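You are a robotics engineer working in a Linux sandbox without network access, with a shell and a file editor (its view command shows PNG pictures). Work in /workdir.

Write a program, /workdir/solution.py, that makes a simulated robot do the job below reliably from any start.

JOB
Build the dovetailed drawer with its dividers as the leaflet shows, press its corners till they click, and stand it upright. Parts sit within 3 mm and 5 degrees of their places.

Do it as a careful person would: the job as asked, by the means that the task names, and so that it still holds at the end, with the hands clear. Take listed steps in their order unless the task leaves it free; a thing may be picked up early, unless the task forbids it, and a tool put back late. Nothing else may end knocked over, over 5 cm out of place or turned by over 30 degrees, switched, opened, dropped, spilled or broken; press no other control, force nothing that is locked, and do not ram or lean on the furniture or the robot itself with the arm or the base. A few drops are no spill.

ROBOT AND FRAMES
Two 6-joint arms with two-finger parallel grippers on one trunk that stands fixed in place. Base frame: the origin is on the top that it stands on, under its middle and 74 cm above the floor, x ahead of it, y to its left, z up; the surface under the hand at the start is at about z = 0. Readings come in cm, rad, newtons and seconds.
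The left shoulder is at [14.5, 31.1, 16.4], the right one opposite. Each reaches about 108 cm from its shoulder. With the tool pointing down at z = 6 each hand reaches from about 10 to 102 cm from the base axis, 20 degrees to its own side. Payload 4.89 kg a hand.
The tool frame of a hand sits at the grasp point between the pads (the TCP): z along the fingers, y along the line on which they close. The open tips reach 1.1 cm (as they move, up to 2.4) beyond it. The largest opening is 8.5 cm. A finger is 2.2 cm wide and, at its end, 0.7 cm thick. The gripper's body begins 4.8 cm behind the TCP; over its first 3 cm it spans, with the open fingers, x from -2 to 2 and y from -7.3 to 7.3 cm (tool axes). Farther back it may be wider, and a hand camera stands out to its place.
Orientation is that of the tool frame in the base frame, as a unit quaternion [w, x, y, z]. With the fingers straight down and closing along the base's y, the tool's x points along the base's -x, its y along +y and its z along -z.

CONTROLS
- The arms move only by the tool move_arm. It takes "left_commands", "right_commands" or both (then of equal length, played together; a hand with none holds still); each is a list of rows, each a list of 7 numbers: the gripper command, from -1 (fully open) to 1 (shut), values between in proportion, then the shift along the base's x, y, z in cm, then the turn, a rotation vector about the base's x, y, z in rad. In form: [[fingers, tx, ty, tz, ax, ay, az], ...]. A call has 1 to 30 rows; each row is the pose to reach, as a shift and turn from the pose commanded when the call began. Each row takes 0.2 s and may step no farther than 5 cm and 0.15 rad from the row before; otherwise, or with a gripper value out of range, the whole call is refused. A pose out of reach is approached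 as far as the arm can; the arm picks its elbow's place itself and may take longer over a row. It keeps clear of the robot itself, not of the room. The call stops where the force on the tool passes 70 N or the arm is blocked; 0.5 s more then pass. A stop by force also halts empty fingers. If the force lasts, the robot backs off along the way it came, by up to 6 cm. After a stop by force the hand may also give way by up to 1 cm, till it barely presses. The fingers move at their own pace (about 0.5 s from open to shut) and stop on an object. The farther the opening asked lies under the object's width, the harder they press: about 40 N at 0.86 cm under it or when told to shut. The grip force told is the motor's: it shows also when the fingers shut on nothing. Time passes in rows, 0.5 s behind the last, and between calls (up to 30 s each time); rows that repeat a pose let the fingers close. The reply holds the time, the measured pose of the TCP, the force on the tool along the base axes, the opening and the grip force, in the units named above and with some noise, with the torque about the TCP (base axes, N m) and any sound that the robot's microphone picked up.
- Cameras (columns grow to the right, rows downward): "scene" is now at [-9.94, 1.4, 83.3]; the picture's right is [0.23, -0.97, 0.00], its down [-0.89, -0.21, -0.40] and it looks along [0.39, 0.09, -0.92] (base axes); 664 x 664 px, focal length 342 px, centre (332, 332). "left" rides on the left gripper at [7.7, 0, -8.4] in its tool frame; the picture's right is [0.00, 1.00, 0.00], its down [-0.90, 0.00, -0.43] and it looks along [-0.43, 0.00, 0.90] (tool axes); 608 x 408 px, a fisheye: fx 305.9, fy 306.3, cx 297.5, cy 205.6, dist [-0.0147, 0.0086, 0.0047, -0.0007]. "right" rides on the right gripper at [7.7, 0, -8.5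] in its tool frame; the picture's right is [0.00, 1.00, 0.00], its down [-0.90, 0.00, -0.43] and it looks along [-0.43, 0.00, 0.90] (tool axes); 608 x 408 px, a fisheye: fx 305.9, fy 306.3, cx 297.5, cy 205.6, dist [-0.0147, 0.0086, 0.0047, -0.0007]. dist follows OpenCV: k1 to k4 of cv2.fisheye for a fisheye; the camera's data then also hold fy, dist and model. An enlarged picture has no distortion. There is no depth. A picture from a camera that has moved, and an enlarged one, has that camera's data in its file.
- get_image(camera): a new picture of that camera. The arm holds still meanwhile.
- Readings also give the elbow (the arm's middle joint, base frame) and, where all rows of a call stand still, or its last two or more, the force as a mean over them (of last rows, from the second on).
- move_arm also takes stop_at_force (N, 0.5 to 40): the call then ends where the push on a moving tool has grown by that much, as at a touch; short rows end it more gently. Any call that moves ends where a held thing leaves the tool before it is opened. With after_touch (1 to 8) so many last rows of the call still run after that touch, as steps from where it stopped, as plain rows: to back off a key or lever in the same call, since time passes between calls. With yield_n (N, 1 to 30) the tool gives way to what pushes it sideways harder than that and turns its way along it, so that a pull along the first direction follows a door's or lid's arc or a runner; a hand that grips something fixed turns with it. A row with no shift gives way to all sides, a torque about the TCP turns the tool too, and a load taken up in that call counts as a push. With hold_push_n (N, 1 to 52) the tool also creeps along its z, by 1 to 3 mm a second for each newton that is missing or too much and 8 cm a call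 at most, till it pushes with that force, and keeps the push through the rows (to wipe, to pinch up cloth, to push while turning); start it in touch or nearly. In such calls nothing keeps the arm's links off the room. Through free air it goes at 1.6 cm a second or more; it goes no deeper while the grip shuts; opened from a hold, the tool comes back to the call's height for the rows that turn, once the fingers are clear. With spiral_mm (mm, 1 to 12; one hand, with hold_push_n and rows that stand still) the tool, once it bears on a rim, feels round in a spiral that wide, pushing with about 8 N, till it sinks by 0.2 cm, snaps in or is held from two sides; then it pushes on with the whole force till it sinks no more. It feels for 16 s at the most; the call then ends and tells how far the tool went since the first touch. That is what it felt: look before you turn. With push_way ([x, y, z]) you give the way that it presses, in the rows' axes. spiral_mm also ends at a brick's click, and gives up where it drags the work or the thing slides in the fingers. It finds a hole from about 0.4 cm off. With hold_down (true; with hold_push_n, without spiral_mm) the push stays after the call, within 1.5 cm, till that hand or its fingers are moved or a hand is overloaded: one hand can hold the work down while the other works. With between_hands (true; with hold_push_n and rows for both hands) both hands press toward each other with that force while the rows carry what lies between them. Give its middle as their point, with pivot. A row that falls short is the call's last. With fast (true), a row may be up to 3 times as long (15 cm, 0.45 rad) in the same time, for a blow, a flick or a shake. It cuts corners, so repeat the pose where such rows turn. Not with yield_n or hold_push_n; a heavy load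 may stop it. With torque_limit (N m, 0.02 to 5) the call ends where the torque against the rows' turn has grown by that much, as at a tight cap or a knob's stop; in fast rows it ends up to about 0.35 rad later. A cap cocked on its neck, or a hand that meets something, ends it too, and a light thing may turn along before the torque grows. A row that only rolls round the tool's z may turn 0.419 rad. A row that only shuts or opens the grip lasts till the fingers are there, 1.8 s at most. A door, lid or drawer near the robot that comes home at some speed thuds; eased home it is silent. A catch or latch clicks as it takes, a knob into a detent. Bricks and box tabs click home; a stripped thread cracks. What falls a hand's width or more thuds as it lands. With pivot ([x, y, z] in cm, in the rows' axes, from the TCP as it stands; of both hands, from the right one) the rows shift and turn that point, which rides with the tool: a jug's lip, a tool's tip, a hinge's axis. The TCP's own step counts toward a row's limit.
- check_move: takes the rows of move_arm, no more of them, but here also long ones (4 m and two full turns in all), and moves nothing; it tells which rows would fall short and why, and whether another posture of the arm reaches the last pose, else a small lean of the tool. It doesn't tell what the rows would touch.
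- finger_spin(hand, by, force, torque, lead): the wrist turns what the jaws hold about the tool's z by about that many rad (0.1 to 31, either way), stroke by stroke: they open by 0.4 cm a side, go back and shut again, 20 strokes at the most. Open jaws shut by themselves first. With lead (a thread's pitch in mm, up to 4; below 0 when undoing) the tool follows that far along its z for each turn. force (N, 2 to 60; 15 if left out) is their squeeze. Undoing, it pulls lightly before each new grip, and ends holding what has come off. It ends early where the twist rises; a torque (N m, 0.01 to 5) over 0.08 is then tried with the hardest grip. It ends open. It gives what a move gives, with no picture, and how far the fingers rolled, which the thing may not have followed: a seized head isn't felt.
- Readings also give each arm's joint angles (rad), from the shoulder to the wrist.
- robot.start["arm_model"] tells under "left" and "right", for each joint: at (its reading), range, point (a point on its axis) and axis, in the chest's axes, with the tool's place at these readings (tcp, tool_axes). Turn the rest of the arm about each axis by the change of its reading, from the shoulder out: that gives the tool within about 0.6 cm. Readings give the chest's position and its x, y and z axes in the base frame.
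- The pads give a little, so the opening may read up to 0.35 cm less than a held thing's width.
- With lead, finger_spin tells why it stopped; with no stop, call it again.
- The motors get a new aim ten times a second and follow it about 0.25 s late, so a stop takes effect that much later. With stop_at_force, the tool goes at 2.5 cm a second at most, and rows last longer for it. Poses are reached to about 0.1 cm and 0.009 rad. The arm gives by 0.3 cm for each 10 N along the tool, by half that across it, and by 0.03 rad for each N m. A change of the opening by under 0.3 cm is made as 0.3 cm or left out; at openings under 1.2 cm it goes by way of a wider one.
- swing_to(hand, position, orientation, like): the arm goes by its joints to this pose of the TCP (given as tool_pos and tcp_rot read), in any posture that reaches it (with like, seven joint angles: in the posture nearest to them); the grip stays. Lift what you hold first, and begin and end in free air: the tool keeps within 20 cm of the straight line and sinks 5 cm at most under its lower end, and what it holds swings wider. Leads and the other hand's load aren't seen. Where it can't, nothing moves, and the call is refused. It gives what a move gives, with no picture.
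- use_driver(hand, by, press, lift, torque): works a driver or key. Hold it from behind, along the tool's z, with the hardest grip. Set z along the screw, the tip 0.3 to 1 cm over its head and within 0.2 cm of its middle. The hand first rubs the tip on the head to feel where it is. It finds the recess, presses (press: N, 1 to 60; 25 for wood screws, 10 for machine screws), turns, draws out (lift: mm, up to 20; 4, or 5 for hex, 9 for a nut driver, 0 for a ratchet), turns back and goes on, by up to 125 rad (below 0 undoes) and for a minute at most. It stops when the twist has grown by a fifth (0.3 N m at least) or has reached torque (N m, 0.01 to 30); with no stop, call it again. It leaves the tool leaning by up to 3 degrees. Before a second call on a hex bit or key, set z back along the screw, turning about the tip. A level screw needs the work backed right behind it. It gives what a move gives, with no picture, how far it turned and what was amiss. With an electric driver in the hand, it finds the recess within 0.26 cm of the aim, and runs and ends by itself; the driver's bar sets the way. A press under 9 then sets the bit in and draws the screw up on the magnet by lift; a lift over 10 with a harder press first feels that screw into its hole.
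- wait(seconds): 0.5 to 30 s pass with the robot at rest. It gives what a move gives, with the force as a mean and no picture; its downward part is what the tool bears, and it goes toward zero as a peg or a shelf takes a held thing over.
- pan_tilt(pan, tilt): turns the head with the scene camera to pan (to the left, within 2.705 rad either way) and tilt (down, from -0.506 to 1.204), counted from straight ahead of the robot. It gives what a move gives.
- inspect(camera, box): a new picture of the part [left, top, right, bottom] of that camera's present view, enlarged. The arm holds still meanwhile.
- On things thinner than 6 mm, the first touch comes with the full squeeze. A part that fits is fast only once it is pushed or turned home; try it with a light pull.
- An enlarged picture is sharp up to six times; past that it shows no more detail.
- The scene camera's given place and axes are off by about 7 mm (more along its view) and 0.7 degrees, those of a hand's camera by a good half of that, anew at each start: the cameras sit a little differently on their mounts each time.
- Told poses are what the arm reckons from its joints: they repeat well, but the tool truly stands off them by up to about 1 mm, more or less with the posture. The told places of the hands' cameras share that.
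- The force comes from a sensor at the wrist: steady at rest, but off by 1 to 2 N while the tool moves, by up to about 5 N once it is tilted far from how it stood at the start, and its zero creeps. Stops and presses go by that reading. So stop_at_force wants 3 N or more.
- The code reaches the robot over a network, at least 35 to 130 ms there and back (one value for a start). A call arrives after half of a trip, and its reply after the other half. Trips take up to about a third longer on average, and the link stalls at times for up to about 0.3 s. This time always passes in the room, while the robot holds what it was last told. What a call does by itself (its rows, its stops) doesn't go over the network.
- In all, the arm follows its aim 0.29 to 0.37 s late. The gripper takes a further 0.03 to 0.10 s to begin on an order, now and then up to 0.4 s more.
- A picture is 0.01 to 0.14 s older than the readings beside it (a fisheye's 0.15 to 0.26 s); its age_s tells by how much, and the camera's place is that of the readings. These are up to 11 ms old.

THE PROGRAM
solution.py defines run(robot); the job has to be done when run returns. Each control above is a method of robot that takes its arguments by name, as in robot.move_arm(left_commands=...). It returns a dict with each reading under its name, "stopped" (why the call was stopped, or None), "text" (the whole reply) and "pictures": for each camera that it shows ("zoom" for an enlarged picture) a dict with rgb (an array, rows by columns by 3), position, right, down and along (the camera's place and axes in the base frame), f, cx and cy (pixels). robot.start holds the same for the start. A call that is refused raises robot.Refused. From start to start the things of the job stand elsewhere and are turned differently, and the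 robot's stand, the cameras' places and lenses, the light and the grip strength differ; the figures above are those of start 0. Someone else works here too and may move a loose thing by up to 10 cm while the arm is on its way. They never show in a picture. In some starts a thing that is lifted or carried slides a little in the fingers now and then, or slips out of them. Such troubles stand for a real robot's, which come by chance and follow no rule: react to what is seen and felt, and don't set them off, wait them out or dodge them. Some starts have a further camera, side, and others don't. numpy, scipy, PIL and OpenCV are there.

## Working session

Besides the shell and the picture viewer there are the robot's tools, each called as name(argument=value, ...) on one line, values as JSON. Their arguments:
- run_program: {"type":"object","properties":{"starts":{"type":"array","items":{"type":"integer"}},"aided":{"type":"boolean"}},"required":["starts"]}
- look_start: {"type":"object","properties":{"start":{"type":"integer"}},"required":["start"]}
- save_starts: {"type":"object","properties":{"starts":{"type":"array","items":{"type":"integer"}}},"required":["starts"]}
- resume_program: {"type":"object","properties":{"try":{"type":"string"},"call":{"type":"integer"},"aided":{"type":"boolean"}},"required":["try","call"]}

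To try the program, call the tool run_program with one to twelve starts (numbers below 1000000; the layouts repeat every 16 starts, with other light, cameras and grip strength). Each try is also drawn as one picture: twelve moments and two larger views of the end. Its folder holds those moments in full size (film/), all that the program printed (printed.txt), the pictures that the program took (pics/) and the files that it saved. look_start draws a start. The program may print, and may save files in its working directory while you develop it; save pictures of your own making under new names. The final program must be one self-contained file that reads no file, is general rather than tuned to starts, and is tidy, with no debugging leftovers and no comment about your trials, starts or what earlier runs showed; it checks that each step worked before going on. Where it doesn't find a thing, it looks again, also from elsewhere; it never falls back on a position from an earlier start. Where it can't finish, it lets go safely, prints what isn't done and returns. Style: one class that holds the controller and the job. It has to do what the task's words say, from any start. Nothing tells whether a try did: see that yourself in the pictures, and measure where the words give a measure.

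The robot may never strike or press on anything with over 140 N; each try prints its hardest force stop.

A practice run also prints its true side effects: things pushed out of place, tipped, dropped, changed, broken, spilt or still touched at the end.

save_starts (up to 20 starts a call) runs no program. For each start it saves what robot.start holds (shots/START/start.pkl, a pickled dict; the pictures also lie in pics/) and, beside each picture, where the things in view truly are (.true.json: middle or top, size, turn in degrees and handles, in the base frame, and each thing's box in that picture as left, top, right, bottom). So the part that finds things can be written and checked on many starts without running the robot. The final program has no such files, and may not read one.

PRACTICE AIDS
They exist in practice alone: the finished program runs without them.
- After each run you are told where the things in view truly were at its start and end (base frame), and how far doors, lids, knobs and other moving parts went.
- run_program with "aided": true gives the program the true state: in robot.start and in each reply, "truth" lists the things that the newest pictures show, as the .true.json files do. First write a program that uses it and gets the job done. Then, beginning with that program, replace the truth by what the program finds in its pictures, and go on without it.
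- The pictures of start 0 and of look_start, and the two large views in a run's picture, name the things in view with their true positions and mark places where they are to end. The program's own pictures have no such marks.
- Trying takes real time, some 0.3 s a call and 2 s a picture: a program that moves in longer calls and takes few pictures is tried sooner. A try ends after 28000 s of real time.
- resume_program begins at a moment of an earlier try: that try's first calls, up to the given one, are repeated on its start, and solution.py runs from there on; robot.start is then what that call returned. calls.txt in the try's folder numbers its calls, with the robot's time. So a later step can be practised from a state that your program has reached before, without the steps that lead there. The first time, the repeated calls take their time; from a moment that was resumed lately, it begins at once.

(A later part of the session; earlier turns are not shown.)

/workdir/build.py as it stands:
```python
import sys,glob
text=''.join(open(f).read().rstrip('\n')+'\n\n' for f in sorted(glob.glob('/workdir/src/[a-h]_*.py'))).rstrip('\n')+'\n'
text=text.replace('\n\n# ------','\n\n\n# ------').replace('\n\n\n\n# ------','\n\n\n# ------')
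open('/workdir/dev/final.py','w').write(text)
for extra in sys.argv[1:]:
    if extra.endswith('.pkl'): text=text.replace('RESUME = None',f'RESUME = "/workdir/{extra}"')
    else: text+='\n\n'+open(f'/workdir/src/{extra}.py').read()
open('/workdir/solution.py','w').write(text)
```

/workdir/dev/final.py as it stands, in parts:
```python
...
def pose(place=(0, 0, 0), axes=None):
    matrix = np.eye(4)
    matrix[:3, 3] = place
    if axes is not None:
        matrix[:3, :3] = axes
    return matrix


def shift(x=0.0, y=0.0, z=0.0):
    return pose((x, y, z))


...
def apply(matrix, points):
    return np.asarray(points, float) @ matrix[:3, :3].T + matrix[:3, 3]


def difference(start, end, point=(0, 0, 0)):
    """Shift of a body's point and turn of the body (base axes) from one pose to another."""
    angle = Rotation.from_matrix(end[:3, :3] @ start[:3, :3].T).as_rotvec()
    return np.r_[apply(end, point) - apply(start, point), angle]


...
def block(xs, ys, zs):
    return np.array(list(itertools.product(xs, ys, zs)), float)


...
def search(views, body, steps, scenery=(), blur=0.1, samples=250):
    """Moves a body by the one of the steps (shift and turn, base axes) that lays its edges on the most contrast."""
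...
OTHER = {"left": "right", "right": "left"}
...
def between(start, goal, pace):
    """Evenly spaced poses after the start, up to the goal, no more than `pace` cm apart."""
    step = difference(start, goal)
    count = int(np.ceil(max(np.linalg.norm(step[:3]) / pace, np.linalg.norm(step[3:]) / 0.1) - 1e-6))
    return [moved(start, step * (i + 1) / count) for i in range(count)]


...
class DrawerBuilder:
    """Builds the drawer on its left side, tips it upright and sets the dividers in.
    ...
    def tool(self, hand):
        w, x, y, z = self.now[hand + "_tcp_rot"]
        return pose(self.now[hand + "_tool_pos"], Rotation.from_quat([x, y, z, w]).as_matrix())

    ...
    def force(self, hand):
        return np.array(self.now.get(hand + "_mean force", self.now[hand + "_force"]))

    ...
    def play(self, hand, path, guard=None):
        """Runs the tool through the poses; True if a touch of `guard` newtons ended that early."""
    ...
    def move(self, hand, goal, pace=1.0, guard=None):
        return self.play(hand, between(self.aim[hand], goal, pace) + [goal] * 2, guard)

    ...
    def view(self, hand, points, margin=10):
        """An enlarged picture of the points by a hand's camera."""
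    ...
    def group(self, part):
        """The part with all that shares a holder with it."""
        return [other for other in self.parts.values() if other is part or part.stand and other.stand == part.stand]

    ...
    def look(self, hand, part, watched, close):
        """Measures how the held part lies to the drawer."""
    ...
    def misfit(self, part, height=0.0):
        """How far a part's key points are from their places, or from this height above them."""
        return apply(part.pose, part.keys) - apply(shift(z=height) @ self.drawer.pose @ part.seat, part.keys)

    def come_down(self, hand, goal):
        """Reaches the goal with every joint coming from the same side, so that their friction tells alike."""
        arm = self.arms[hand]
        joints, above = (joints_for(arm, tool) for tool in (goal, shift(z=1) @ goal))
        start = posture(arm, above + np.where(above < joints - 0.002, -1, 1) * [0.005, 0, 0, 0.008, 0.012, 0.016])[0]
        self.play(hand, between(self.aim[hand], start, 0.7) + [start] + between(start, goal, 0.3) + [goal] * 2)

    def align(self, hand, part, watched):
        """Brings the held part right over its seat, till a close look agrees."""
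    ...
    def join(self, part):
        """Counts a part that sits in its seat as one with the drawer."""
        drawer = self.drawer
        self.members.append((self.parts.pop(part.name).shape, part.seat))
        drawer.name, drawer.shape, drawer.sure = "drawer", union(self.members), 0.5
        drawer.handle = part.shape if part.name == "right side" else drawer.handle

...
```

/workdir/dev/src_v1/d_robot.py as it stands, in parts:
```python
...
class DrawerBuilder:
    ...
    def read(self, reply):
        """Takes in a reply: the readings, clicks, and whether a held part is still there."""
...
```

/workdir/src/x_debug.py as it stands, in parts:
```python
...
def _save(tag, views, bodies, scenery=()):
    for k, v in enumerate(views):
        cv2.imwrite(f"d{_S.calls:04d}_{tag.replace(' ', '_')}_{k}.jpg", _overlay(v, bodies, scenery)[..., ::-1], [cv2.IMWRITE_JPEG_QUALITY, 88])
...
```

View /workdir/pics/m.png

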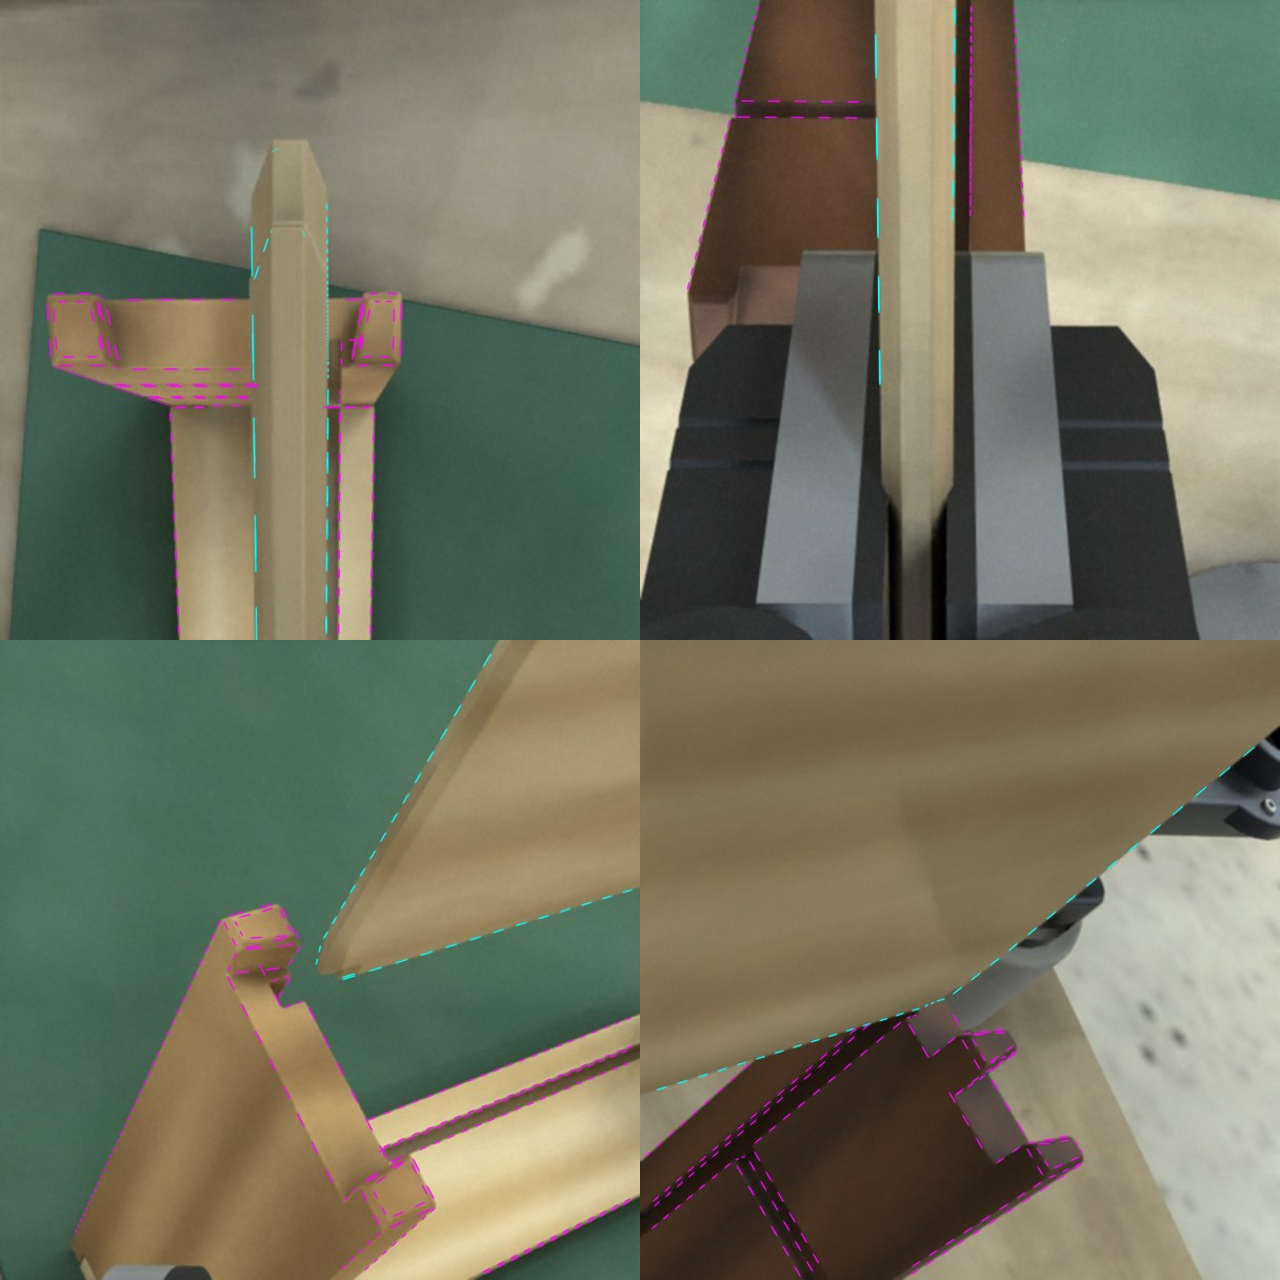

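```bash
cd /workdir; sed -n 150,168p runs/061_start128/calls.txt | cut -c1-420; cat > dev/t40.py <<'E'
import glob,re
for f in sorted(glob.glob('/workdir/runs/0[4-6]*/log.txt')):
    L=open(f).read().split('\n'); on=False; out=[]; n=0
    for l in L:
        if 'STEP' in l: on='fit_in bottom' in l
        if not on: continue
        if 'look bottom close True' in l: last=l.split('misfit')[1]; n=0
        if 'reply None' in l: n+=1; row=re.search(r'row (\d+)',l); first=row.group(1) if n==1 and row else globals().get('first')
        if 'sunk' in l: out.append(f"n{n} r{first} {l.split('sunk')[1].split('force')[0]}")
    if out and (len(out)>1 or not out[0].startswith(('n0','n1'))): print(f.split('/')[-2],' | '.join(out))
    elif out: print(f.split('/')[-2],'ok',out[0])
E
python3 dev/t40.py | tail -62
```

```text
150 382.5 s inspect
151 387.0 s move_arm
152 389.6 s move_arm
153 392.1 s move_arm
154 394.7 s move_arm
155 397.3 s move_arm
156 400.5 s move_arm
157 403.9 s move_arm
158 406.8 s move_arm
159 410.2 s move_arm
160 411.6 s move_arm
161 414.9 s move_arm
162 416.4 s move_arm
163 419.8 s move_arm
164 421.2 s move_arm
165 424.6 s move_arm
166 428.1 s move_arm
167 432.5 s move_arm
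168 433.9 s move_arm
043_start68 ok n1 r23  [-0.05  0.17 -0.03 -0.04  0.09 -0.  ] 
043_start70 n1 r23  [-0.02 -0.03 -0.03 -0.01  0.02 -0.05]  | n1 r22  [-0.02 -0.01 -0.03 -0.01  0.01 -0.03] 
043_start73 ok n1 r22  [ 0.07 -0.04 -0.15  0.07  0.02 -0.14] 
043_start76 ok n1 r22  [ 0.   -0.   -0.06  0.01  0.06 -0.1 ] 
043_start78 n1 r22  [ 0.04  0.07 -0.18  0.06  0.03 -0.17]  | n0 r22  [ 0.01  0.02 -0.18  0.04 -0.04 -0.22] 
047_start80 ok n1 r23  [0.02 0.06 0.07 0.02 0.07 0.03] 
047_start81 ok n1 r23  [ 0.03  0.06 -0.07  0.04  0.08 -0.04] 
047_start82 ok n1 r23  [ 0.01  0.04 -0.05  0.02 -0.03 -0.06] 
047_start83 ok n1 r23  [ 0.07  0.01 -0.09  0.07  0.01 -0.08] 
047_start84 ok n0 r23  [-0.12  0.03 -0.21 -0.11 -0.05 -0.17] 
047_start85 ok n1 r23  [ 0.08 -0.01 -0.13  0.08 -0.01 -0.07] 
047_start86 ok n1 r23  [ 0.04  0.02 -0.07  0.05  0.    0.01] 
047_start87 ok n0 r23  [ 0.03  0.06 -0.18  0.02  0.03 -0.15] 
047_start88 ok n1 r22  [0.07 0.04 0.07 0.08 0.04 0.04] 
047_start89 ok n1 r22  [ 0.06  0.04 -0.13  0.06  0.01 -0.09] 
047_start90 n1 r23  [-0.06 -0.05 -0.11 -0.05 -0.06 -0.15]  | n1 r22  [ 0.15 -0.08 -0.09  0.11 -0.02 -0.12] 
047_start91 ok n1 r23  [ 0.06  0.03 -0.01  0.06  0.05  0.02] 
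051_start37 ok n1 r22  [ 0.03 -0.04 -0.06  0.03 -0.01 -0.03] 
051_start64 ok n1 r23  [ 0.08  0.02 -0.11  0.08  0.02 -0.04] 
051_start67 ok n1 r23  [ 0.   -0.01 -0.1   0.   -0.02 -0.11] 
051_start68 ok n1 r22  [-0.04  0.03  0.   -0.04  0.04 -0.05] 
051_start72 n3 r11  [-0.08  0.   -0.06 -0.03 -0.08  0.08] 
051_start76 ok n1 r23  [ 0.01  0.01 -0.08  0.   -0.01 -0.06] 
051_start78 ok n1 r22  [-0.07  0.14  0.   -0.06  0.12 -0.02] 
052_start100 ok n1 r23  [-0.03  0.03 -0.04 -0.03  0.03 -0.04] 
052_start101 ok n1 r22  [ 0.03  0.14 -0.05  0.03  0.14 -0.05] 
052_start102 ok n1 r22  [ 0.02 -0.02 -0.01  0.02 -0.02 -0.05] 
052_start103 ok n1 r22  [-0.   -0.04 -0.13 -0.   -0.05 -0.13] 
052_start92 n2 r12  [ 0.01  0.12 -0.06  0.    0.07 -0.08] 
052_start93 ok n1 r22  [-0.05  0.05 -0.05 -0.05  0.06 -0.11] 
052_start94 ok n1 r23  [-0.07  0.12 -0.07 -0.09  0.06  0.09] 
052_start95 ok n1 r23  [-0.02  0.12 -0.02 -0.02  0.14 -0.01] 
052_start96 ok n1 r22  [ 0.01 -0.01 -0.12 -0.    0.06 -0.11] 
052_start97 n4 r20  [ 0.02 -0.03  0.52  0.02 -0.02  0.54]  | n1 r22  [ 0.06 -0.02 -0.01  0.06 -0.01 -0.12] 
052_start98 ok n0 r22  [ 0.02  0.04 -0.11  0.03 -0.01 -0.09] 
052_start99 ok n1 r22  [ 0.06  0.02 -0.32  0.06  0.05 -0.26] 
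055_start106 ok n1 r23  [ 0.04  0.01 -0.14  0.03  0.03 -0.11] 
055_start113 ok n1 r23  [ 0.03  0.03 -0.14  0.03  0.06 -0.13] 
059_start116 n4 r23  [ 0.02 -0.08  0.39  0.01 -0.06  0.4 ]  | n1 r23  [-0.02  0.05  0.06 -0.01  0.02  0.11] 
059_start117 ok n1 r22  [ 0.04  0.09 -0.06  0.03  0.05 -0.08] 
059_start118 n4 r10  [-0.09  0.12 16.77 -0.06  0.08 16.86]  | n1 r23  [ 0.09 -0.02 -0.05  0.06  0.03  0.01] 
059_start119 ok n1 r23  [0.06 0.07 0.26 0.06 0.04 0.2 ] 
059_start120 n4 r12  [ 0.07  0.12 16.69  0.08  0.11 16.62]  | n6 r8  [-0.14 -0.02  3.7  -0.07 -0.05  3.83]  | n6 r11  [-0.09  0.1  15.03 -0.04  0.06 14.98]  | n7 r8  [ 0.03  0.22 13.11  0.06  0.2  13.23]  | n7 r9  [ 0.    0.04 14.07 -0.1   0.12 14.05]  | n7 r12  [ 0.02  0.05 15.61  0.06  0.02 15.57] 
059_start121 ok n1 r23  [ 0.04  0.01 -0.08  0.04  0.   -0.1 ] 
059_start122 ok n0 r23  [ 0.03  0.01 -0.23  0.01  0.04 -0.26] 
059_start124 ok n1 r23  [ 0.03  0.04 -0.13  0.03  0.04 -0.11] 
059_start125 ok n1 r23  [ 0.02  0.04 -0.01  0.02  0.01 -0.03] 
059_start126 ok n0 r23  [ 0.05  0.04 -0.19  0.05  0.05 -0.27] 
059_start127 ok n1 r22  [-0.    0.08  0.27 -0.    0.05  0.22] 
060_start123 ok n1 r23  [ 0.04 -0.01 -0.11  0.11  0.02 -0.12] 
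061_start128 n5 r13  [-0.04  0.07 15.5  -0.04  0.07 15.44]  | n4 r14  [ 0.    0.06 16.28 -0.    0.09 16.2 ]  | n7 r13  [-0.08  0.06 15.31 -0.06 -0.02 15.32]  | n2 r13  [ 0.08  0.1  -0.21  0.08  0.1  -0.28] 
061_start129 ok n1 r23  [ 0.05  0.04  0.23  0.03 -0.03  0.29] 
061_start130 ok n0 r23  [ 0.03  0.07 -0.14  0.04  0.06 -0.14] 
061_start131 ok n1 r22  [ 0.04  0.02 -0.05  0.04  0.02 -0.15] 
061_start132 ok n1 r23  [-0.    0.07  0.02  0.    0.05 -0.02] 
061_start133 n4 r13  [-0.04  0.06 16.44 -0.02  0.17 16.41]  | n1 r23  [ 0.07  0.02 -0.06  0.07  0.01 -0.08] 
061_start134 ok n1 r23  [ 0.03 -0.04 -0.12  0.03 -0.04 -0.09] 
061_start135 ok n1 r22  [ 0.04  0.03 -0.02  0.05  0.09  0.  ] 
061_start136 ok n1 r22  [-0.03  0.1  -0.06 -0.03  0.05 -0.09] 
061_start137 ok n1 r22  [ 0.03  0.   -0.09  0.03 -0.05 -0.1 ] 
061_start138 n4 r23  [-0.03  0.07  0.34 -0.02  0.06  0.36]  | n0 r23  [ 0.06 -0.01 -0.2   0.06 -0.01 -0.23] 
061_start139 ok n1 r23  [ 0.04  0.08 -0.11  0.01  0.07 -0.06] 
```

```bash
cd /workdir; cat src/x_catch.py src/x_probe.py src/x_short.py; diff <(cat dev/src_v4/c_models.py) src/c_models.py; grep -v "vantage\|gauge" runs/059_start118/log.txt | sed -n '/fit_in bottom/,/fit_in right/p' | cut -c1-200
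```

```text
def sink(self, hand, part):
    """Probe: where does the short divider drop in?"""
    if 'short' not in part.name: return _sink(self, hand, part)
    D = self.drawer.pose[:3, :3]
    def show(tag): LOG('  ', tag, 'misfit xzy', (self.misfit(part) @ D)[:, [0, 2, 1]].ravel(), 'force', (self.force(hand) @ D)[[0, 2, 1]])
    show('start')
    for _ in range(3):
        height, top = self.misfit(part)[:, 2].mean(), self.aim[hand]
        self.play(hand, between(top, shift(z=-height + 1.2) @ top, 0.15) + [shift(z=-height + 1.2) @ top] * 2, guard=4)
        show('stop')
        break
    if self.misfit(part)[:, 2].mean() > 1.4:
        v = self.view(OTHER[hand], apply(self.drawer.pose @ part.seat, block((-4, 4), [0], (1, 5))), 5); _save('caught', [v], [part, self.drawer])
        here = shift(z=-0.1) @ self.aim[hand]
        z0 = self.misfit(part)[:, 2].mean()
        for k in (0, 1, 2, 3, 4, 5, 3, 1, -1, -2, -3, -4, -5):
            self.move(hand, pose(0.06 * k * D[:, 0]) @ here)
            show(f'x {k}')
            if self.misfit(part)[:, 2].mean() < z0 - 0.09 and self.force(hand)[2] < 2.5: break
    return _sink(self, hand, part)
_sink = DrawerBuilder.sink
DrawerBuilder.sink = sink
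def run(robot):
    b = DrawerBuilder.__new__(DrawerBuilder)
    state, done = _pickle.load(open(RESUME, 'rb'))
    vars(b).update(state); b.robot = _Counter(robot); b.now = robot.start; _S.b = b
    b.mood, b.setbacks = np.zeros((2, 3, 4)), []
    b.park('left'); b.park('right')
    top = apply(b.drawer.pose, (INSIDE + 0.5, HEIGHT / 2, WIDTH)); print(top)
    hand = 'right'; arm = b.arms[hand]
    def measured(hand): return np.array(b.now[hand + '_joint angles'])[[0, 1, 3, 4, 5, 6]]
    def mark(j, what):
        tool, c = posture(arm, j)
        return {'c5': c[5], 'c6': c[6], 'mid2': (c[5] + c[6]) / 2, 'w3': c[6] + 6 * tool[:3, 2], 'fore': c[4] + unit(c[3] - c[4]) * 10}[what]
    def place(what, p, h):
        tool = tool_pose((40, 0, 20), 55, p)
        for _ in range(30):
            j = joints_for(arm, tool); tool = pose(top + h * Z - mark(j, what)) @ tool
            j = joints_for(arm, tool); tool = tool_pose(tool[:3, 3], np.degrees(j[0]), p)
        return tool
    for what, p in (('c5', 40), ('w3', 88), ('mid2', 0.1), ('c6', -30)):
        try:
            j = joints_for(arm, place(what, p, 9))
            if what == 'mid2':
                pass
            def goal(h):
                t = place(what, p, h)
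                if what in ('mid2', 'c6'):
                    j = joints_for(arm, t); j[4] += 0.7; t = posture(arm, j)[0]
                return t
            b.play(hand, swing(arm, measured(hand), joints_for(arm, goal(26))))
            b.move(hand, goal(8.5), 2)
            out = []
            for h in np.arange(8, 3, -0.3):
                try: b.move(hand, goal(h), 0.3)
                except Trouble as t: print('  ', t)
                z = mark(measured(hand), what)[2] - top[2]
                out.append(f"{h:.1f}:{z - h:.2f}")
                if z - h > 0.3 or b.now['stopped'] or 'leant' in b.now['text'] or abs(b.force(hand)).max() > 10: break
            print(what, p, out[-5:], b.force(hand))
            b.move(hand, goal(26), 2)
        except Trouble as t: print(what, p, t)
_play = DrawerBuilder.play
def play(self, hand, path, guard=None):
    if len(path) > 10:
        rows = [[self.jaw[hand]] + difference(self.aim[hand], tool).tolist() for tool in path[:28]]
        print('CHECK', str(self.robot._r.check_move(**{hand + '_commands': rows}))[:900])
        for tool in path[:28:2]: print(tool[:3, 3], joints_for(self.arms[hand], tool), round(self.room(hand, tool, self.obstacles(hand), 3.5), 2))
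    try:
        return _play(self, hand, path, guard)
    except Trouble:
        print(self.now['text'][:900]); print(difference(path[:28][-1], self.tool(hand)))
        raise KeyboardInterrupt
DrawerBuilder.play = play
_run = run
def run(robot):
    try: _run(robot)
    except KeyboardInterrupt: pass
_spot = DrawerBuilder.spot
def spot(self, *a, **k): raise KeyboardInterrupt
DrawerBuilder.spot = spot
4c4
< HEIGHT, WIDTH, INSIDE, THICK = 5.6, 18.9, 9.3, 1.0
---
> HEIGHT, WIDTH, INSIDE, THICK = 5.6, 19.0, 9.3, 1.0
32c32
<     zs = (THICK, WIDTH - THICK)
---
>     zs = (THICK + PLAY, WIDTH - THICK - PLAY)
40c40
<         for root, tip, way in ((zs[0], 0, 1), (zs[1], WIDTH, -1)):
---
>         for root, tip, way in ((zs[0], PLAY, 1), (zs[1], WIDTH - PLAY, -1)):
107c107
<     easel = np.vstack([block((-9.65, 9.65), (-21, 21), [0]), block([3.75], (-21, 21), [26.5])])
---
>     easel = np.vstack([block((-9.65, 9.65), (-21, 21), [0]), block([5.35], (-21, 21), [26.5])])
112c112
<         "bottom": Record(shape=solid(bottom_pieces(), outline=True), pose=shift(0, -BOTTOM_Y, 0.4), stand="holder",
---
>         "bottom": Record(shape=solid(bottom_pieces(), outline=True), pose=shift(0, -BOTTOM_Y, 0.35), stand="holder",
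[123 t312 c46] STEP fit_in bottom rss 267
[128 t328 c48] spot right bottom [ 44.67 -31.64   9.85] x-71.9 y18.1 up[-0.   -0.02  1.  ] share 0.70 seen 114
[130 t330 c48] spot right bottom [ 44.77 -31.58   9.85] x-72.0 y18.0 up[-0.   -0.03  1.  ] share 0.79 seen 165
[133 t337 c48] clasp right bottom hold w0.4 o0 lean 0 at [ 45.04 -31.53  18.11] along [-0.03 -0.   -1.  ] opening 0.39 force [0.   0.42 0.34]
[134 t340 c48] fetched bottom by right width 0.39 along [-0.03 -0.01 -1.  ] place [34.09  5.7  17.95] along [ 0.  0. -1.]
[140 t359 c52] look bottom close False share 0.73/0.66 misfit [ 0.21  0.09 23.01  0.13  0.24 22.92]
[149 t375 c54] look bottom close True share 0.86/0.70 misfit [-0.01 -0.16 17.8  -0.02 -0.14 17.81]
[155 t389 c54]    reply None | row 10 (right hand): the force on the tool changed by as much as was asked; the comm
[157 t395 c54]    reply None | row 3 (right hand): the force on the tool changed by as much as was asked; the comma
[159 t400 c54]    reply None | row 4 (right hand): the force on the tool changed by as much as was asked; the comma
[161 t404 c54]    reply None | row 4 (right hand): the force on the tool changed by as much as was asked; the comma
[162 t409 c54] TROUBLE the bottom does not go in < sink < fit_in < attempt < persist < build < run
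[162 t409 c54] sunk [-0.09  0.12 16.77 -0.06  0.08 16.86] force [-1.1 -0.9  2.6]
[164 t416 c54] fetched bottom by right width 0.39 along [-0.01 -0.   -1.  ] place [34.02  5.75 17.92] along [-0.  0. -1.]
[169 t432 c60] look bottom close False share 0.63/0.70 misfit [-0.61  0.48 23.35 -0.37  0.05 22.87]
[177 t445 c61] look bottom close True share 0.85/0.69 misfit [-0.05 -0.1  17.7  -0.07 -0.06 17.75]
[185 t473 c62]    reply None | row 23 (right hand): the force on the tool changed by as much as was asked; the comm
[185 t478 c62] sunk [ 0.09 -0.02 -0.05  0.06  0.03  0.01] force [-0.3  0.   0.2]
[188 t483 c62] pressed (8, 2) force [-0.24  0.15 10.8 ] clicks 2 z 17.87 [ 0.12  0.02 -0.09  0.09  0.07 -0.03]
[191 t485 c64] look bottom close False share 0.82/0.60 misfit [-0.06 -0.1   0.02 -0.07 -0.09 -0.01]
[194 t493 c64] STEP fit_in right side rss 278
```

```bash
cd /workdir; cat > src/x_mouth.py <<'E'
def sink(self, hand, part):
    """Probe: where does the bottom drop in?"""
    D = self.drawer.pose[:3, :3]
    def show(tag): print('  ', tag, 'misfit', (self.misfit(part) @ D).ravel(), 'force', (self.force(hand) @ D), 'aim-tool', (self.aim[hand] - self.tool(hand))[:3, 3] @ D)
    show('start')
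    top = self.aim[hand]
    for dy in (0, -0.08, -0.16, -0.24, 0.08, 0.16, 0.24):
        t = pose(dy * D[:, 1]) @ top
        self.come_down(hand, t)
        show(f'dy {dy} top')
        hit = self.play(hand, between(t, shift(z=-3.2) @ t, 0.12), guard=3)
        show(f'dy {dy} hit {hit}')
        if dy == 0:
            keys = apply(shift(z=17) @ self.drawer.pose @ part.seat, part.keys)
            _save('caught', [self.view(OTHER[hand], k + block(*[(-2, 2)] * 3), 5) for k in keys], [part, self.drawer])
        self.move(hand, t, 0.3)
    self.look(hand, part, True, True)
    show('relook')
    raise KeyboardInterrupt
DrawerBuilder.sink = sink
_run = run
def run(robot):
    try: _run(robot)
    except KeyboardInterrupt: pass
E
python3 build.py x_debug x_mouth runs/061_start128/state_0126.pkl
```

```text
(no output)
```

resume_program(try="061_start128", call=126)

```text
start 128: the program ran to its end; ended at 498 s after 74 calls; force stops 0; side effects: trinket bottom is still touched; picture: runs/062_start128/film.png
truly, at the start (base frame, cm): left drawer side middle [31.9, 9.3, 0.7], turned 156.0 degrees; drawer bottom middle [45.2, -27.3, 9.9], turned 101.0 degrees; long divider middle [21.2, -14.1, 2.9], turned 13.0 degrees; short divider middle [22.8, -21.5, 2.9], turned 13.0 degrees; long divider middle [22.0, -17.8, 2.9], turned 13.0 degrees; short divider middle [23.7, -25.2, 2.9], turned 13.0 degrees; drawer front middle [30.4, 31.5, 1.5], turned -86.0 degrees; drawer back middle [29.2, 40.9, 0.5], turned -84.0 degrees; right drawer side middle [25.7, 57.0, 0.5], turned 140.0 degrees; drawer leaflet middle [62.9, 20.1, 13.3], turned -76.0 degrees; carpenter pencil middle [70.0, 52.0, 0.4], turned 75.0 degrees; bottom holder middle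 [45.0, -27.3, 1.7], turned 11.0 degrees
truly, at the end (base frame, cm): left drawer side middle [34.0, 17.1, 0.7], turned 10.0 degrees; drawer bottom middle [34.5, 15.8, 27.6], turned 9.0 degrees; long divider middle [21.2, -14.1, 2.9], turned 13.0 degrees; short divider middle [22.8, -21.5, 2.9], turned 13.0 degrees; long divider middle [22.0, -17.8, 2.9], turned 13.0 degrees; short divider middle [23.7, -25.2, 2.9], turned 13.0 degrees; drawer front middle [23.5, 15.3, 9.7], turned 10.0 degrees; drawer back middle [43.8, 18.8, 9.7], turned 10.0 degrees; right drawer side middle [25.7, 57.0, 0.5], turned 140.0 degrees; drawer leaflet middle [62.9, 20.1, 13.3], turned -76.0 degrees
   start misfit [-0.02 -0.03 17.9  -0.02 -0.07 17.88] force [-0.53 -0.07 -0.74] aim-tool [ 0.06  0.01 -0.01]
   dy 0 top misfit [ 0.01  0.02 17.9   0.01 -0.01 17.88] force [-0.41  0.16 -0.82] aim-tool [ 0.03 -0.04 -0.01]
   dy 0 hit False misfit [-0.01  0.1  14.69 -0.01  0.06 14.65] force [-0.5  -0.53 -0.6 ] aim-tool [0.03 0.01 0.01]
   dy -0.08 top misfit [-0.04 -0.08 17.92 -0.04 -0.11 17.86] force [-0.49  0.15 -0.64] aim-tool [ 0.05  0.01 -0.01]
   dy -0.08 hit False misfit [-0.01 -0.06 14.74 -0.01 -0.1  14.68] force [-0.64 -0.2  -0.7 ] aim-tool [ 0.02 -0.01 -0.03]
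   dy -0.16 top misfit [-0.03 -0.1  17.89 -0.03 -0.14 17.83] force [-0.43 -0.09 -0.88] aim-tool [ 0.04 -0.04  0.02]
   dy -0.16 hit False misfit [ 0.01 -0.06 14.71  0.01 -0.1  14.65] force [-0.48  0.18 -0.9 ] aim-tool [ 0.   -0.06 -0.  ]
   dy -0.24 top misfit [-0.03 -0.25 17.95 -0.03 -0.29 17.89] force [-0.55 -0.31 -1.02] aim-tool [ 0.04  0.03 -0.04]
   dy -0.24 hit True misfit [-0.04 -0.18 16.96 -0.04 -0.22 16.9 ] force [-0.71  0.02  0.1 ] aim-tool [0. 0. 0.]
   dy 0.08 top misfit [ 0.15  0.18 17.87  0.15  0.07 17.93] force [-0.48 -0.09 -0.74] aim-tool [-0.04 -0.02 -0.02]
   dy 0.08 hit True misfit [ 0.21  0.2  16.43  0.21  0.16 16.57] force [ 0.18 -0.13 -0.5 ] aim-tool [0. 0. 0.]
   dy 0.16 top misfit [-0.04  0.15 17.93 -0.04  0.08 17.83] force [-0.38 -0.38 -0.98] aim-tool [ 0.02  0.05 -0.  ]
   dy 0.16 hit False misfit [-0.04  0.19 14.73 -0.04  0.19 14.61] force [-0.35 -0.86 -0.7 ] aim-tool [-0.01  0.06  0.01]
   dy 0.24 top misfit [-0.07  0.35 17.91 -0.07  0.31 17.79] force [-0.7  -0.2  -0.72] aim-tool [0.02 0.02 0.03]
   dy 0.24 hit True misfit [-0.06  0.34 17.01 -0.06  0.31 16.93] force [-0.33 -0.15  0.  ] aim-tool [0. 0. 0.]
   relook misfit [ 0.03  0.42 18.02  0.03  0.36 17.93] force [-0.46 -0.27 -1.57] aim-tool [-0.04  0.02  0.03]
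```

```bash
cd /workdir; cat > dev/t41.py <<'E'
import glob,re,collections,sys
tot=collections.Counter()
for f in sorted(sum((glob.glob(f'/workdir/runs/{r}*/log.txt') for r in sys.argv[1:]),[])):
    L=open(f).read().split('\n'); n=0; rows=[]; bad=False
    for l in L:
        m=re.search(r'look (.*) close True',l)
        if m: name=m.group(1).replace('first ','').replace('second ',''); rows=[]; bad=False
        if 'reply None' in l:
            row=re.search(r'row (\d+)',l); rows.append(row.group(1) if row else '?')
        if 'does not go in' in l: bad=True
        if 'sunk' in l:
            tot[name,'all']+=1; tot[name,'bad']+=bad; tot[name,'caught']+=len(rows)>1
            if len(rows)>1: print(f.split('/')[-2],name,'BAD' if bad else 'ok',','.join(rows),l.split('sunk')[1])
print(sorted(tot.items()))
E
python3 dev/t41.py 047 051 052 055 059 060 061
```

```text
047_start80 right side ok 10,6  [0.01 0.06 0.28 0.01 0.05 0.19] force [-1.6 -0.4  1.7]
047_start80 long divider ok 7,23  [ 0.05  0.07 -0.05  0.06  0.03 -0.07] force [1.2 0.2 0.4]
047_start80 short divider ok 19,13  [-0.02 -0.01 -0.09  0.01 -0.01 -0.14] force [ 1.4  0.3 -0.1]
047_start80 short divider ok 19,3,13  [ 0.    0.03 -0.13  0.03  0.03 -0.13] force [ 0.6 -1.4  0.5]
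047_start82 right side ok 10,5  [ 0.01  0.12  0.32  0.03 -0.01  0.11] force [-1.7  0.1  0.1]
047_start82 long divider ok 8,23  [ 0.02  0.   -0.01  0.01  0.09 -0.03] force [0.5 0.6 2. ]
047_start82 short divider ok 19,14  [ 0.07  0.04 -0.04  0.01  0.04 -0.02] force [-0.4 -0.2  1.5]
047_start83 short divider ok 19,3,13  [-0.04 -0.01 -0.11 -0.04 -0.01 -0.11] force [-1.4  0.5  1.5]
047_start83 short divider ok 20,13  [ 0.01  0.03 -0.1   0.09  0.02 -0.18] force [-0.3  0.5  0.7]
047_start84 back ok 7,9  [ 0.05 -0.01  0.18  0.02  0.01  0.18] force [ 0.5 -1.7 -0.9]
047_start84 right side ok 10,6  [ 0.    0.05  0.16 -0.    0.07  0.17] force [-0.1  0.2  1. ]
047_start84 short divider ok 19,3,14  [ 0.04 -0.02 -0.13 -0.02 -0.03 -0.11] force [-0.6 -0.1  1. ]
047_start86 long divider ok 7,23  [ 0.05  0.05 -0.07  0.06  0.01 -0.03] force [ 0.6 -1.   0.4]
047_start86 short divider ok 19,13  [ 0.02  0.   -0.06  0.05  0.01 -0.02] force [ 0.8  0.1 -2. ]
047_start87 long divider ok 7,23  [-0.03  0.01 -0.07 -0.02  0.07 -0.07] force [-0.5 -0.6  1.2]
047_start87 short divider ok 19,4,4,13  [ 0.01  0.03 -0.    0.04  0.03 -0.02] force [0.8 0.5 1. ]
047_start87 short divider ok 20,13  [-0.    0.08 -0.13 -0.03  0.09 -0.15] force [-0.2 -0.8  2.1]
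047_start88 long divider ok 8,22  [ 0.03  0.05 -0.07  0.04  0.03 -0.13] force [-0.2 -0.6  1. ]
047_start89 long divider ok 8,23  [ 0.03  0.02 -0.07  0.03  0.01 -0.04] force [-0.7  0.6  0.6]
047_start89 long divider ok 7,3,23  [0.09 0.09 0.12 0.09 0.09 0.2 ] force [-0.4  0.2  0.2]
047_start89 short divider ok 12,14,3,4  [ 0.02  0.06 -0.09 -0.02  0.06 -0.13] force [-1.1  0.8  2.6]
047_start90 short divider ok 20,13  [ 0.02 -0.01 -0.07 -0.   -0.02 -0.09] force [ 0.3 -0.3  1.3]
047_start91 right side ok 11,5  [ 0.03 -0.01  0.2  -0.    0.07  0.19] force [-0.3  0.   2.3]
047_start91 long divider ok 8,23  [-0.07  0.05 -0.04 -0.07  0.03 -0.06] force [-0.8  0.6  0.6]
047_start91 short divider ok 19,14  [-0.    0.08 -0.13  0.03  0.09 -0.15] force [-0.7  0.7  1. ]
051_start72 bottom ok 11,6,17  [-0.08  0.   -0.06 -0.03 -0.08  0.08] force [-0.4 -0.1  0.9]
051_start73 back BAD 9,4,4,3  [ 0.04  0.07  0.68 -0.    0.04  0.68] force [0.4 0.5 3.4]
052_start100 long divider ok 7,23  [-0.03  0.03 -0.02 -0.03  0.04 -0.07] force [ 0.3 -0.1  1.5]
052_start100 short divider ok 12,20  [ 0.03  0.06 -0.06  0.02  0.06 -0.15] force [ 0.  -0.4  1.6]
052_start101 long divider ok 7,23  [ 0.03  0.   -0.05  0.03  0.   -0.06] force [1.1 0.2 1. ]
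052_start102 right side ok 7,9  [ 0.    0.03  0.22  0.03 -0.01  0.19] force [-0.3  0.5  1.3]
052_start102 long divider ok 7,23  [-0.02  0.02 -0.02 -0.03  0.04 -0.08] force [ 0.5 -0.3  1.7]
052_start103 long divider ok 7,23  [ 0.05  0.05 -0.08  0.04  0.03 -0.09] force [-0.1  0.1  0.4]
052_start103 short divider ok 19,13  [-0.03  0.04 -0.02 -0.01  0.04 -0.16] force [ 0.   0.7 -0.5]
052_start92 bottom ok 12,18  [ 0.01  0.12 -0.06  0.    0.07 -0.08] force [-0.6 -0.7  0.1]
052_start92 long divider ok 7,23  [ 0.06  0.04 -0.01  0.06  0.01 -0.09] force [-0.8 -0.1  1.2]
052_start92 long divider ok 6,23  [ 0.09  0.1  -0.11  0.07 -0.   -0.04] force [ 0.1 -0.3  1.3]
052_start93 right side ok 6,8  [-0.    0.01  0.16 -0.    0.01  0.24] force [-1.1  1.1  0.9]
052_start93 long divider ok 6,23  [ 0.02  0.02 -0.09  0.02  0.01 -0.03] force [0.5 0.5 1.3]
052_start93 short divider ok 19,13  [ 0.03  0.04 -0.13 -0.03  0.04 -0.09] force [ 0.4 -0.1  0.3]
052_start93 short divider ok 19,13  [-0.02  0.01 -0.11  0.01  0.01 -0.1 ] force [ 0.7 -0.8  0.3]
052_start94 long divider BAD 4,6,9,3,3,3  [0.05 0.1  2.98 0.03 0.06 2.94] force [1.1 1.1 2.2]
052_start94 long divider BAD 11,14,3,3,3  [-0.02  0.03  1.83 -0.01  0.06  1.83] force [-1.   0.   1.5]
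052_start94 long divider ok 7,23  [ 0.06 -0.02 -0.03  0.06 -0.02 -0.03] force [ 0.3 -1.9 -0.7]
052_start94 short divider ok 19,13  [ 0.06 -0.02 -0.03  0.01  0.   -0.05] force [-0.3 -0.7 -0.6]
052_start95 long divider ok 7,23  [-0.03 -0.02 -0.08 -0.03 -0.07 -0.04] force [-0.3  0.7  1.2]
052_start95 long divider ok 7,23  [-0.01 -0.03 -0.06 -0.01  0.01 -0.11] force [-0.3  0.3  0.8]
052_start96 long divider ok 7,23  [-0.02  0.02 -0.06 -0.02  0.02 -0.06] force [-0.7 -0.3  0.8]
052_start96 long divider ok 8,22  [ 0.04  0.01 -0.07  0.05 -0.04 -0.16] force [ 0.5 -1.2  1. ]
052_start96 short divider ok 19,4,13  [-0.02  0.07 -0.09  0.01  0.07 -0.15] force [ 0.9 -0.7  1.3]
052_start97 bottom BAD 20,3,4,4  [ 0.02 -0.03  0.52  0.02 -0.02  0.54] force [ 0.6 -0.4  2.7]
052_start97 long divider ok 7,23  [ 0.06  0.05 -0.02  0.06  0.09 -0.1 ] force [0.2 1.2 1.6]
052_start98 long divider BAD 7,9,12,4,3,4  [-0.02  0.05  1.64 -0.04  0.13  1.7 ] force [-1.1  2.2 -0.5]
052_start98 long divider ok 7,23  [ 0.01  0.07 -0.05  0.02  0.01 -0.09] force [-0.4 -0.2  0.5]
052_start98 short divider BAD 19,3,3,3  [0.07 0.06 1.8  0.06 0.06 1.72] force [-0.1  0.5  2.1]
052_start98 short divider ok 19,4,3,13  [ 0.    0.01 -0.12 -0.04  0.   -0.15] force [-1.3 -0.3  0.6]
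052_start98 short divider ok 19,3  [-0.02  0.02 -0.11  0.02  0.03 -0.08] force [-2.2  0.4  3.6]
052_start99 long divider ok 6,23  [ 0.02  0.07 -0.08  0.01  0.03 -0.08] force [ 0.9 -0.2  0.8]
052_start99 long divider ok 7,23  [ 0.04  0.01 -0.09  0.02 -0.09 -0.15] force [0.2 0.  1. ]
052_start99 short divider ok 19,13  [-0.    0.04 -0.04 -0.02  0.04 -0.13] force [ 0.1 -0.3  0.6]
055_start113 short divider ok 10,14,13  [-0.27  0.03 -0.08 -0.27  0.03 -0.08] force [ 1.5 -0.5 -0.1]
055_start113 short divider ok 23,3  [-0.07  0.03 -0.21 -0.03  0.02 -0.18] force [ 0.  -1.  -0.2]
055_start113 short divider ok 11,15,13  [ 0.06  0.02 -0.11  0.04  0.03 -0.15] force [ 1.6 -0.4 -0.2]
059_start116 bottom BAD 23,3,4,4  [ 0.02 -0.08  0.39  0.01 -0.06  0.4 ] force [-1.6 -0.3  2.6]
059_start116 right side ok 8,9  [ 0.01 -0.01  0.18  0.01  0.01  0.15] force [0.7 0.9 1.7]
059_start116 long divider ok 8,23  [ 0.06  0.08 -0.04  0.07  0.06 -0.07] force [0.3 0.1 1.3]
059_start117 long divider ok 7,23  [-0.   -0.02 -0.05  0.01  0.04 -0.07] force [-0.4  0.6  0.8]
059_start117 short divider ok 19,13  [ 0.01  0.02 -0.05  0.04  0.02 -0.03] force [-0.3 -0.4  0.8]
059_start118 bottom BAD 10,3,4,4  [-0.09  0.12 16.77 -0.06  0.08 16.86] force [-1.1 -0.9  2.6]
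059_start118 right side ok 7,9  [-0.01  0.02  0.13 -0.    0.01  0.09] force [0.1 0.6 1.9]
059_start118 long divider ok 7,23  [ 0.06  0.01 -0.02  0.06  0.01 -0.11] force [-0.4 -0.2  0.5]
059_start118 long divider ok 8,4  [ 0.05  0.    0.04  0.04  0.02 -0.24] force [-0.2  0.4  4.4]
059_start119 right side ok 7,9  [ 0.06  0.07  0.18  0.03 -0.04  0.2 ] force [-0.4  0.4  1.1]
059_start119 long divider ok 7,23  [ 0.06  0.03 -0.09  0.06  0.03 -0.06] force [ 0.1 -0.1  1. ]
059_start119 long divider ok 6,23  [ 0.08  0.01 -0.06  0.07 -0.02 -0.08] force [ 0.7 -1.4  0.4]
059_start120 bottom BAD 12,4,3,5  [ 0.07  0.12 16.69  0.08  0.11 16.62] force [1.2 1.3 2.3]
059_start120 bottom BAD 8,14,24,7,4,6  [-0.14 -0.02  3.7  -0.07 -0.05  3.83] force [ 0.1  0.3 -1.3]
059_start120 bottom BAD 11,4,14,3,5,5  [-0.09  0.1  15.03 -0.04  0.06 14.98] force [1.1 0.7 1.8]
059_start120 bottom BAD 8,3,15,15,4,5,4  [ 0.03  0.22 13.11  0.06  0.2  13.23] force [ 0.   0.3 -1.1]
059_start120 bottom BAD 9,6,15,10,3,5,5  [ 0.    0.04 14.07 -0.1   0.12 14.05] force [ 0.1  0.6 -0.7]
059_start120 bottom BAD 12,3,4,12,4,4,4  [ 0.02  0.05 15.61  0.06  0.02 15.57] force [-1.5 -1.4  0.5]
059_start121 front ok 8,9  [ 0.   -0.01  0.07 -0.04  0.    0.07] force [-2.2 -4.5 -0.1]
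059_start121 long divider BAD 9,8,4  [-0.03  0.04  3.28 -0.05  0.09  3.36] force [ 1.2 -1.3  0.5]
059_start122 right side ok 9,8  [0.   0.01 0.25 0.   0.   0.06] force [0.  0.3 0.6]
059_start122 short divider ok 20,13  [ 0.02  0.02 -0.06  0.03  0.03 -0.05] force [0.1 0.2 1.4]
059_start123 back BAD 9,3,4  [ 0.05 -0.01  0.47  0.06 -0.02  0.47] force [-1.2  1.6 -1.1]
059_start124 right side ok 11,6  [ 0.03  0.04  0.18  0.03 -0.    0.13] force [ 0.5 -0.2  2.5]
059_start125 long divider ok 7,23  [ 0.05  0.06 -0.01  0.05  0.04 -0.05] force [1.1 0.5 1.3]
059_start125 short divider ok 19,13  [-0.02  0.03 -0.03 -0.04  0.03 -0.05] force [0.  1.2 0.4]
059_start126 long divider BAD 19,3,3,4  [-0.02  0.09  1.9   0.02  0.02  1.87] force [ 1.9 -0.6  3. ]
059_start127 right side ok 11,6  [0.03 0.02 0.17 0.03 0.05 0.1 ] force [-0.4  0.4  1.3]
059_start127 long divider ok 7,23  [-0.05 -0.03 -0.08 -0.05 -0.06 -0.09] force [0.  0.1 0.8]
060_start123 short divider ok 19,14  [-0.05  0.04  0.02 -0.04  0.    0.05] force [ 0.8 -1.   0.9]
061_start128 bottom BAD 13,12,4,5,4  [-0.04  0.07 15.5  -0.04  0.07 15.44] force [-1.7 -0.3  2.2]
061_start128 bottom BAD 14,3,5,5  [ 0.    0.06 16.28 -0.    0.09 16.2 ] force [-1.1 -0.9  3. ]
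061_start128 bottom BAD 13,3,4,11,6,5,5  [-0.08  0.06 15.31 -0.06 -0.02 15.32] force [-1.9 -0.9  2.3]
061_start128 bottom ok 13,5  [ 0.08  0.1  -0.21  0.08  0.1  -0.28] force [-0.2 -1.   0.1]
061_start128 right side ok 10,6  [ 0.01  0.02  0.18  0.03 -0.06  0.09] force [ 0.6 -0.6  2.6]
061_start128 long divider ok 7,23  [-0.02  0.08 -0.06 -0.01  0.04 -0.06] force [-0.4 -0.6  0.5]
061_start128 long divider ok 7,23  [ 0.02 -0.03 -0.05  0.02 -0.   -0.05] force [-1.  -0.1  0.5]
061_start131 right side ok 7,9  [ 0.06  0.11  0.04  0.03 -0.04  0.27] force [ 0.2 -1.3  0.7]
061_start131 long divider ok 7,23  [-0.02  0.01 -0.07 -0.03 -0.02 -0.1 ] force [ 0.  -0.2 -0.4]
061_start133 bottom BAD 13,3,4,4  [-0.04  0.06 16.44 -0.02  0.17 16.41] force [-0.9  0.1  2.8]
061_start133 long divider ok 7,23  [-0.03 -0.01 -0.03 -0.03  0.02 -0.15] force [ 0.2 -0.3  0.9]
061_start133 long divider BAD 8,8,13,3,3,3  [0.04 0.02 1.79 0.04 0.05 1.88] force [-0.4  2.   2.5]
061_start134 long divider BAD 24,3,4,4  [-0.03  0.09  0.48 -0.04  0.05  0.5 ] force [-0.7  1.1  2.9]
061_start134 long divider ok 6,23  [ 0.05  0.03 -0.07  0.04 -0.01 -0.03] force [ 0.  -0.9  1.6]
061_start134 long divider ok 7,4,22  [ 0.01  0.05  0.03  0.01  0.06 -0.14] force [ 0.5 -1.5  1.3]
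061_start134 short divider ok 19,13  [ 0.05 -0.04 -0.05  0.08 -0.04 -0.07] force [-0.7 -1.   1.4]
061_start135 right side ok 11,6  [ 0.05 -0.    0.13  0.04 -0.04  0.07] force [0.6 0.3 0.8]
061_start136 long divider ok 7,23  [ 0.03  0.11 -0.08  0.04  0.03 -0.1 ] force [ 0.   0.6 -0.1]
061_start137 right side ok 12,6  [0.01 0.04 0.33 0.01 0.05 0.13] force [0.6 1.3 2.2]
061_start137 long divider ok 8,23  [-0.01 -0.01 -0.   -0.01  0.04 -0.01] force [-0.3 -0.6  0.6]
061_start137 long divider ok 9,22  [-0.06  0.03 -0.11 -0.06  0.01 -0.01] force [0.1 0.1 1.4]
061_start137 short divider ok 19,3,13  [-0.01 -0.05 -0.04  0.01 -0.05 -0.05] force [1.2 0.1 0.3]
061_start138 bottom BAD 23,4,4,4  [-0.03  0.07  0.34 -0.02  0.06  0.36] force [1.3 0.8 1.6]
061_start138 right side ok 11,6  [-0.    0.02  0.13  0.01  0.    0.08] force [-0.1  0.1  0. ]
[(('back', 'all'), 64), (('back', 'bad'), 2), (('back', 'caught'), 3), (('bottom', 'all'), 71), (('bottom', 'bad'), 14), (('bottom', 'caught'), 17), (('front', 'all'), 62), (('front', 'bad'), 0), (('front', 'caught'), 1), (('long divider', 'all'), 103), (('long divider', 'bad'), 7), (('long divider', 'caught'), 48), (('right side', 'all'), 48), (('right side', 'bad'), 0), (('right side', 'caught'), 17), (('short divider', 'all'), 98), (('short divider', 'bad'), 1), (('short divider', 'caught'), 31)]
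```

```bash
cd /workdir; cat > src/x_mouth.py <<'E'
def sink(self, hand, part):
    """Probe: where does the bottom drop in?"""
    for dx, dy in ((0.15, 0), (0.3, 0), (0.45, 0), (-0.15, 0), (-0.3, 0), (-0.45, 0), (0.2, 0.15), (-0.2, 0.15), (0.2, -0.15)):
        D = self.drawer.pose[:3, :3]
        def show(tag): print('  ', tag, (self.misfit(part) @ D).ravel(), 'F', ((self.force(hand) - rest) @ D))
        t = pose(dx * D[:, 0] + dy * D[:, 1]) @ self.aim[hand]
        self.come_down(hand, t)
        rest = self.force(hand); print(dx, dy)
        hit = self.play(hand, between(t, shift(z=-3.2) @ t, 0.12), guard=4)
        show(f'hit {hit}')
        if hit:
            self.move(hand, shift(z=-0.12) @ self.aim[hand]); show('load')
        self.move(hand, t, 0.3)
        before = self.drawer.pose, part.pose
        self.look(hand, part, True, True)
        print('   moved', difference(before[0], self.drawer.pose, (0, 2.8, 18)), 'slid', difference(before[1], part.pose, (0, 1, 1)))
        self.align(hand, part, True)
    raise KeyboardInterrupt
DrawerBuilder.sink = sink
_run = run
def run(robot):
    try: _run(robot)
    except KeyboardInterrupt: pass
E
python3 build.py x_debug x_mouth runs/061_start128/state_0126.pkl
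```

```text
(no output)
```

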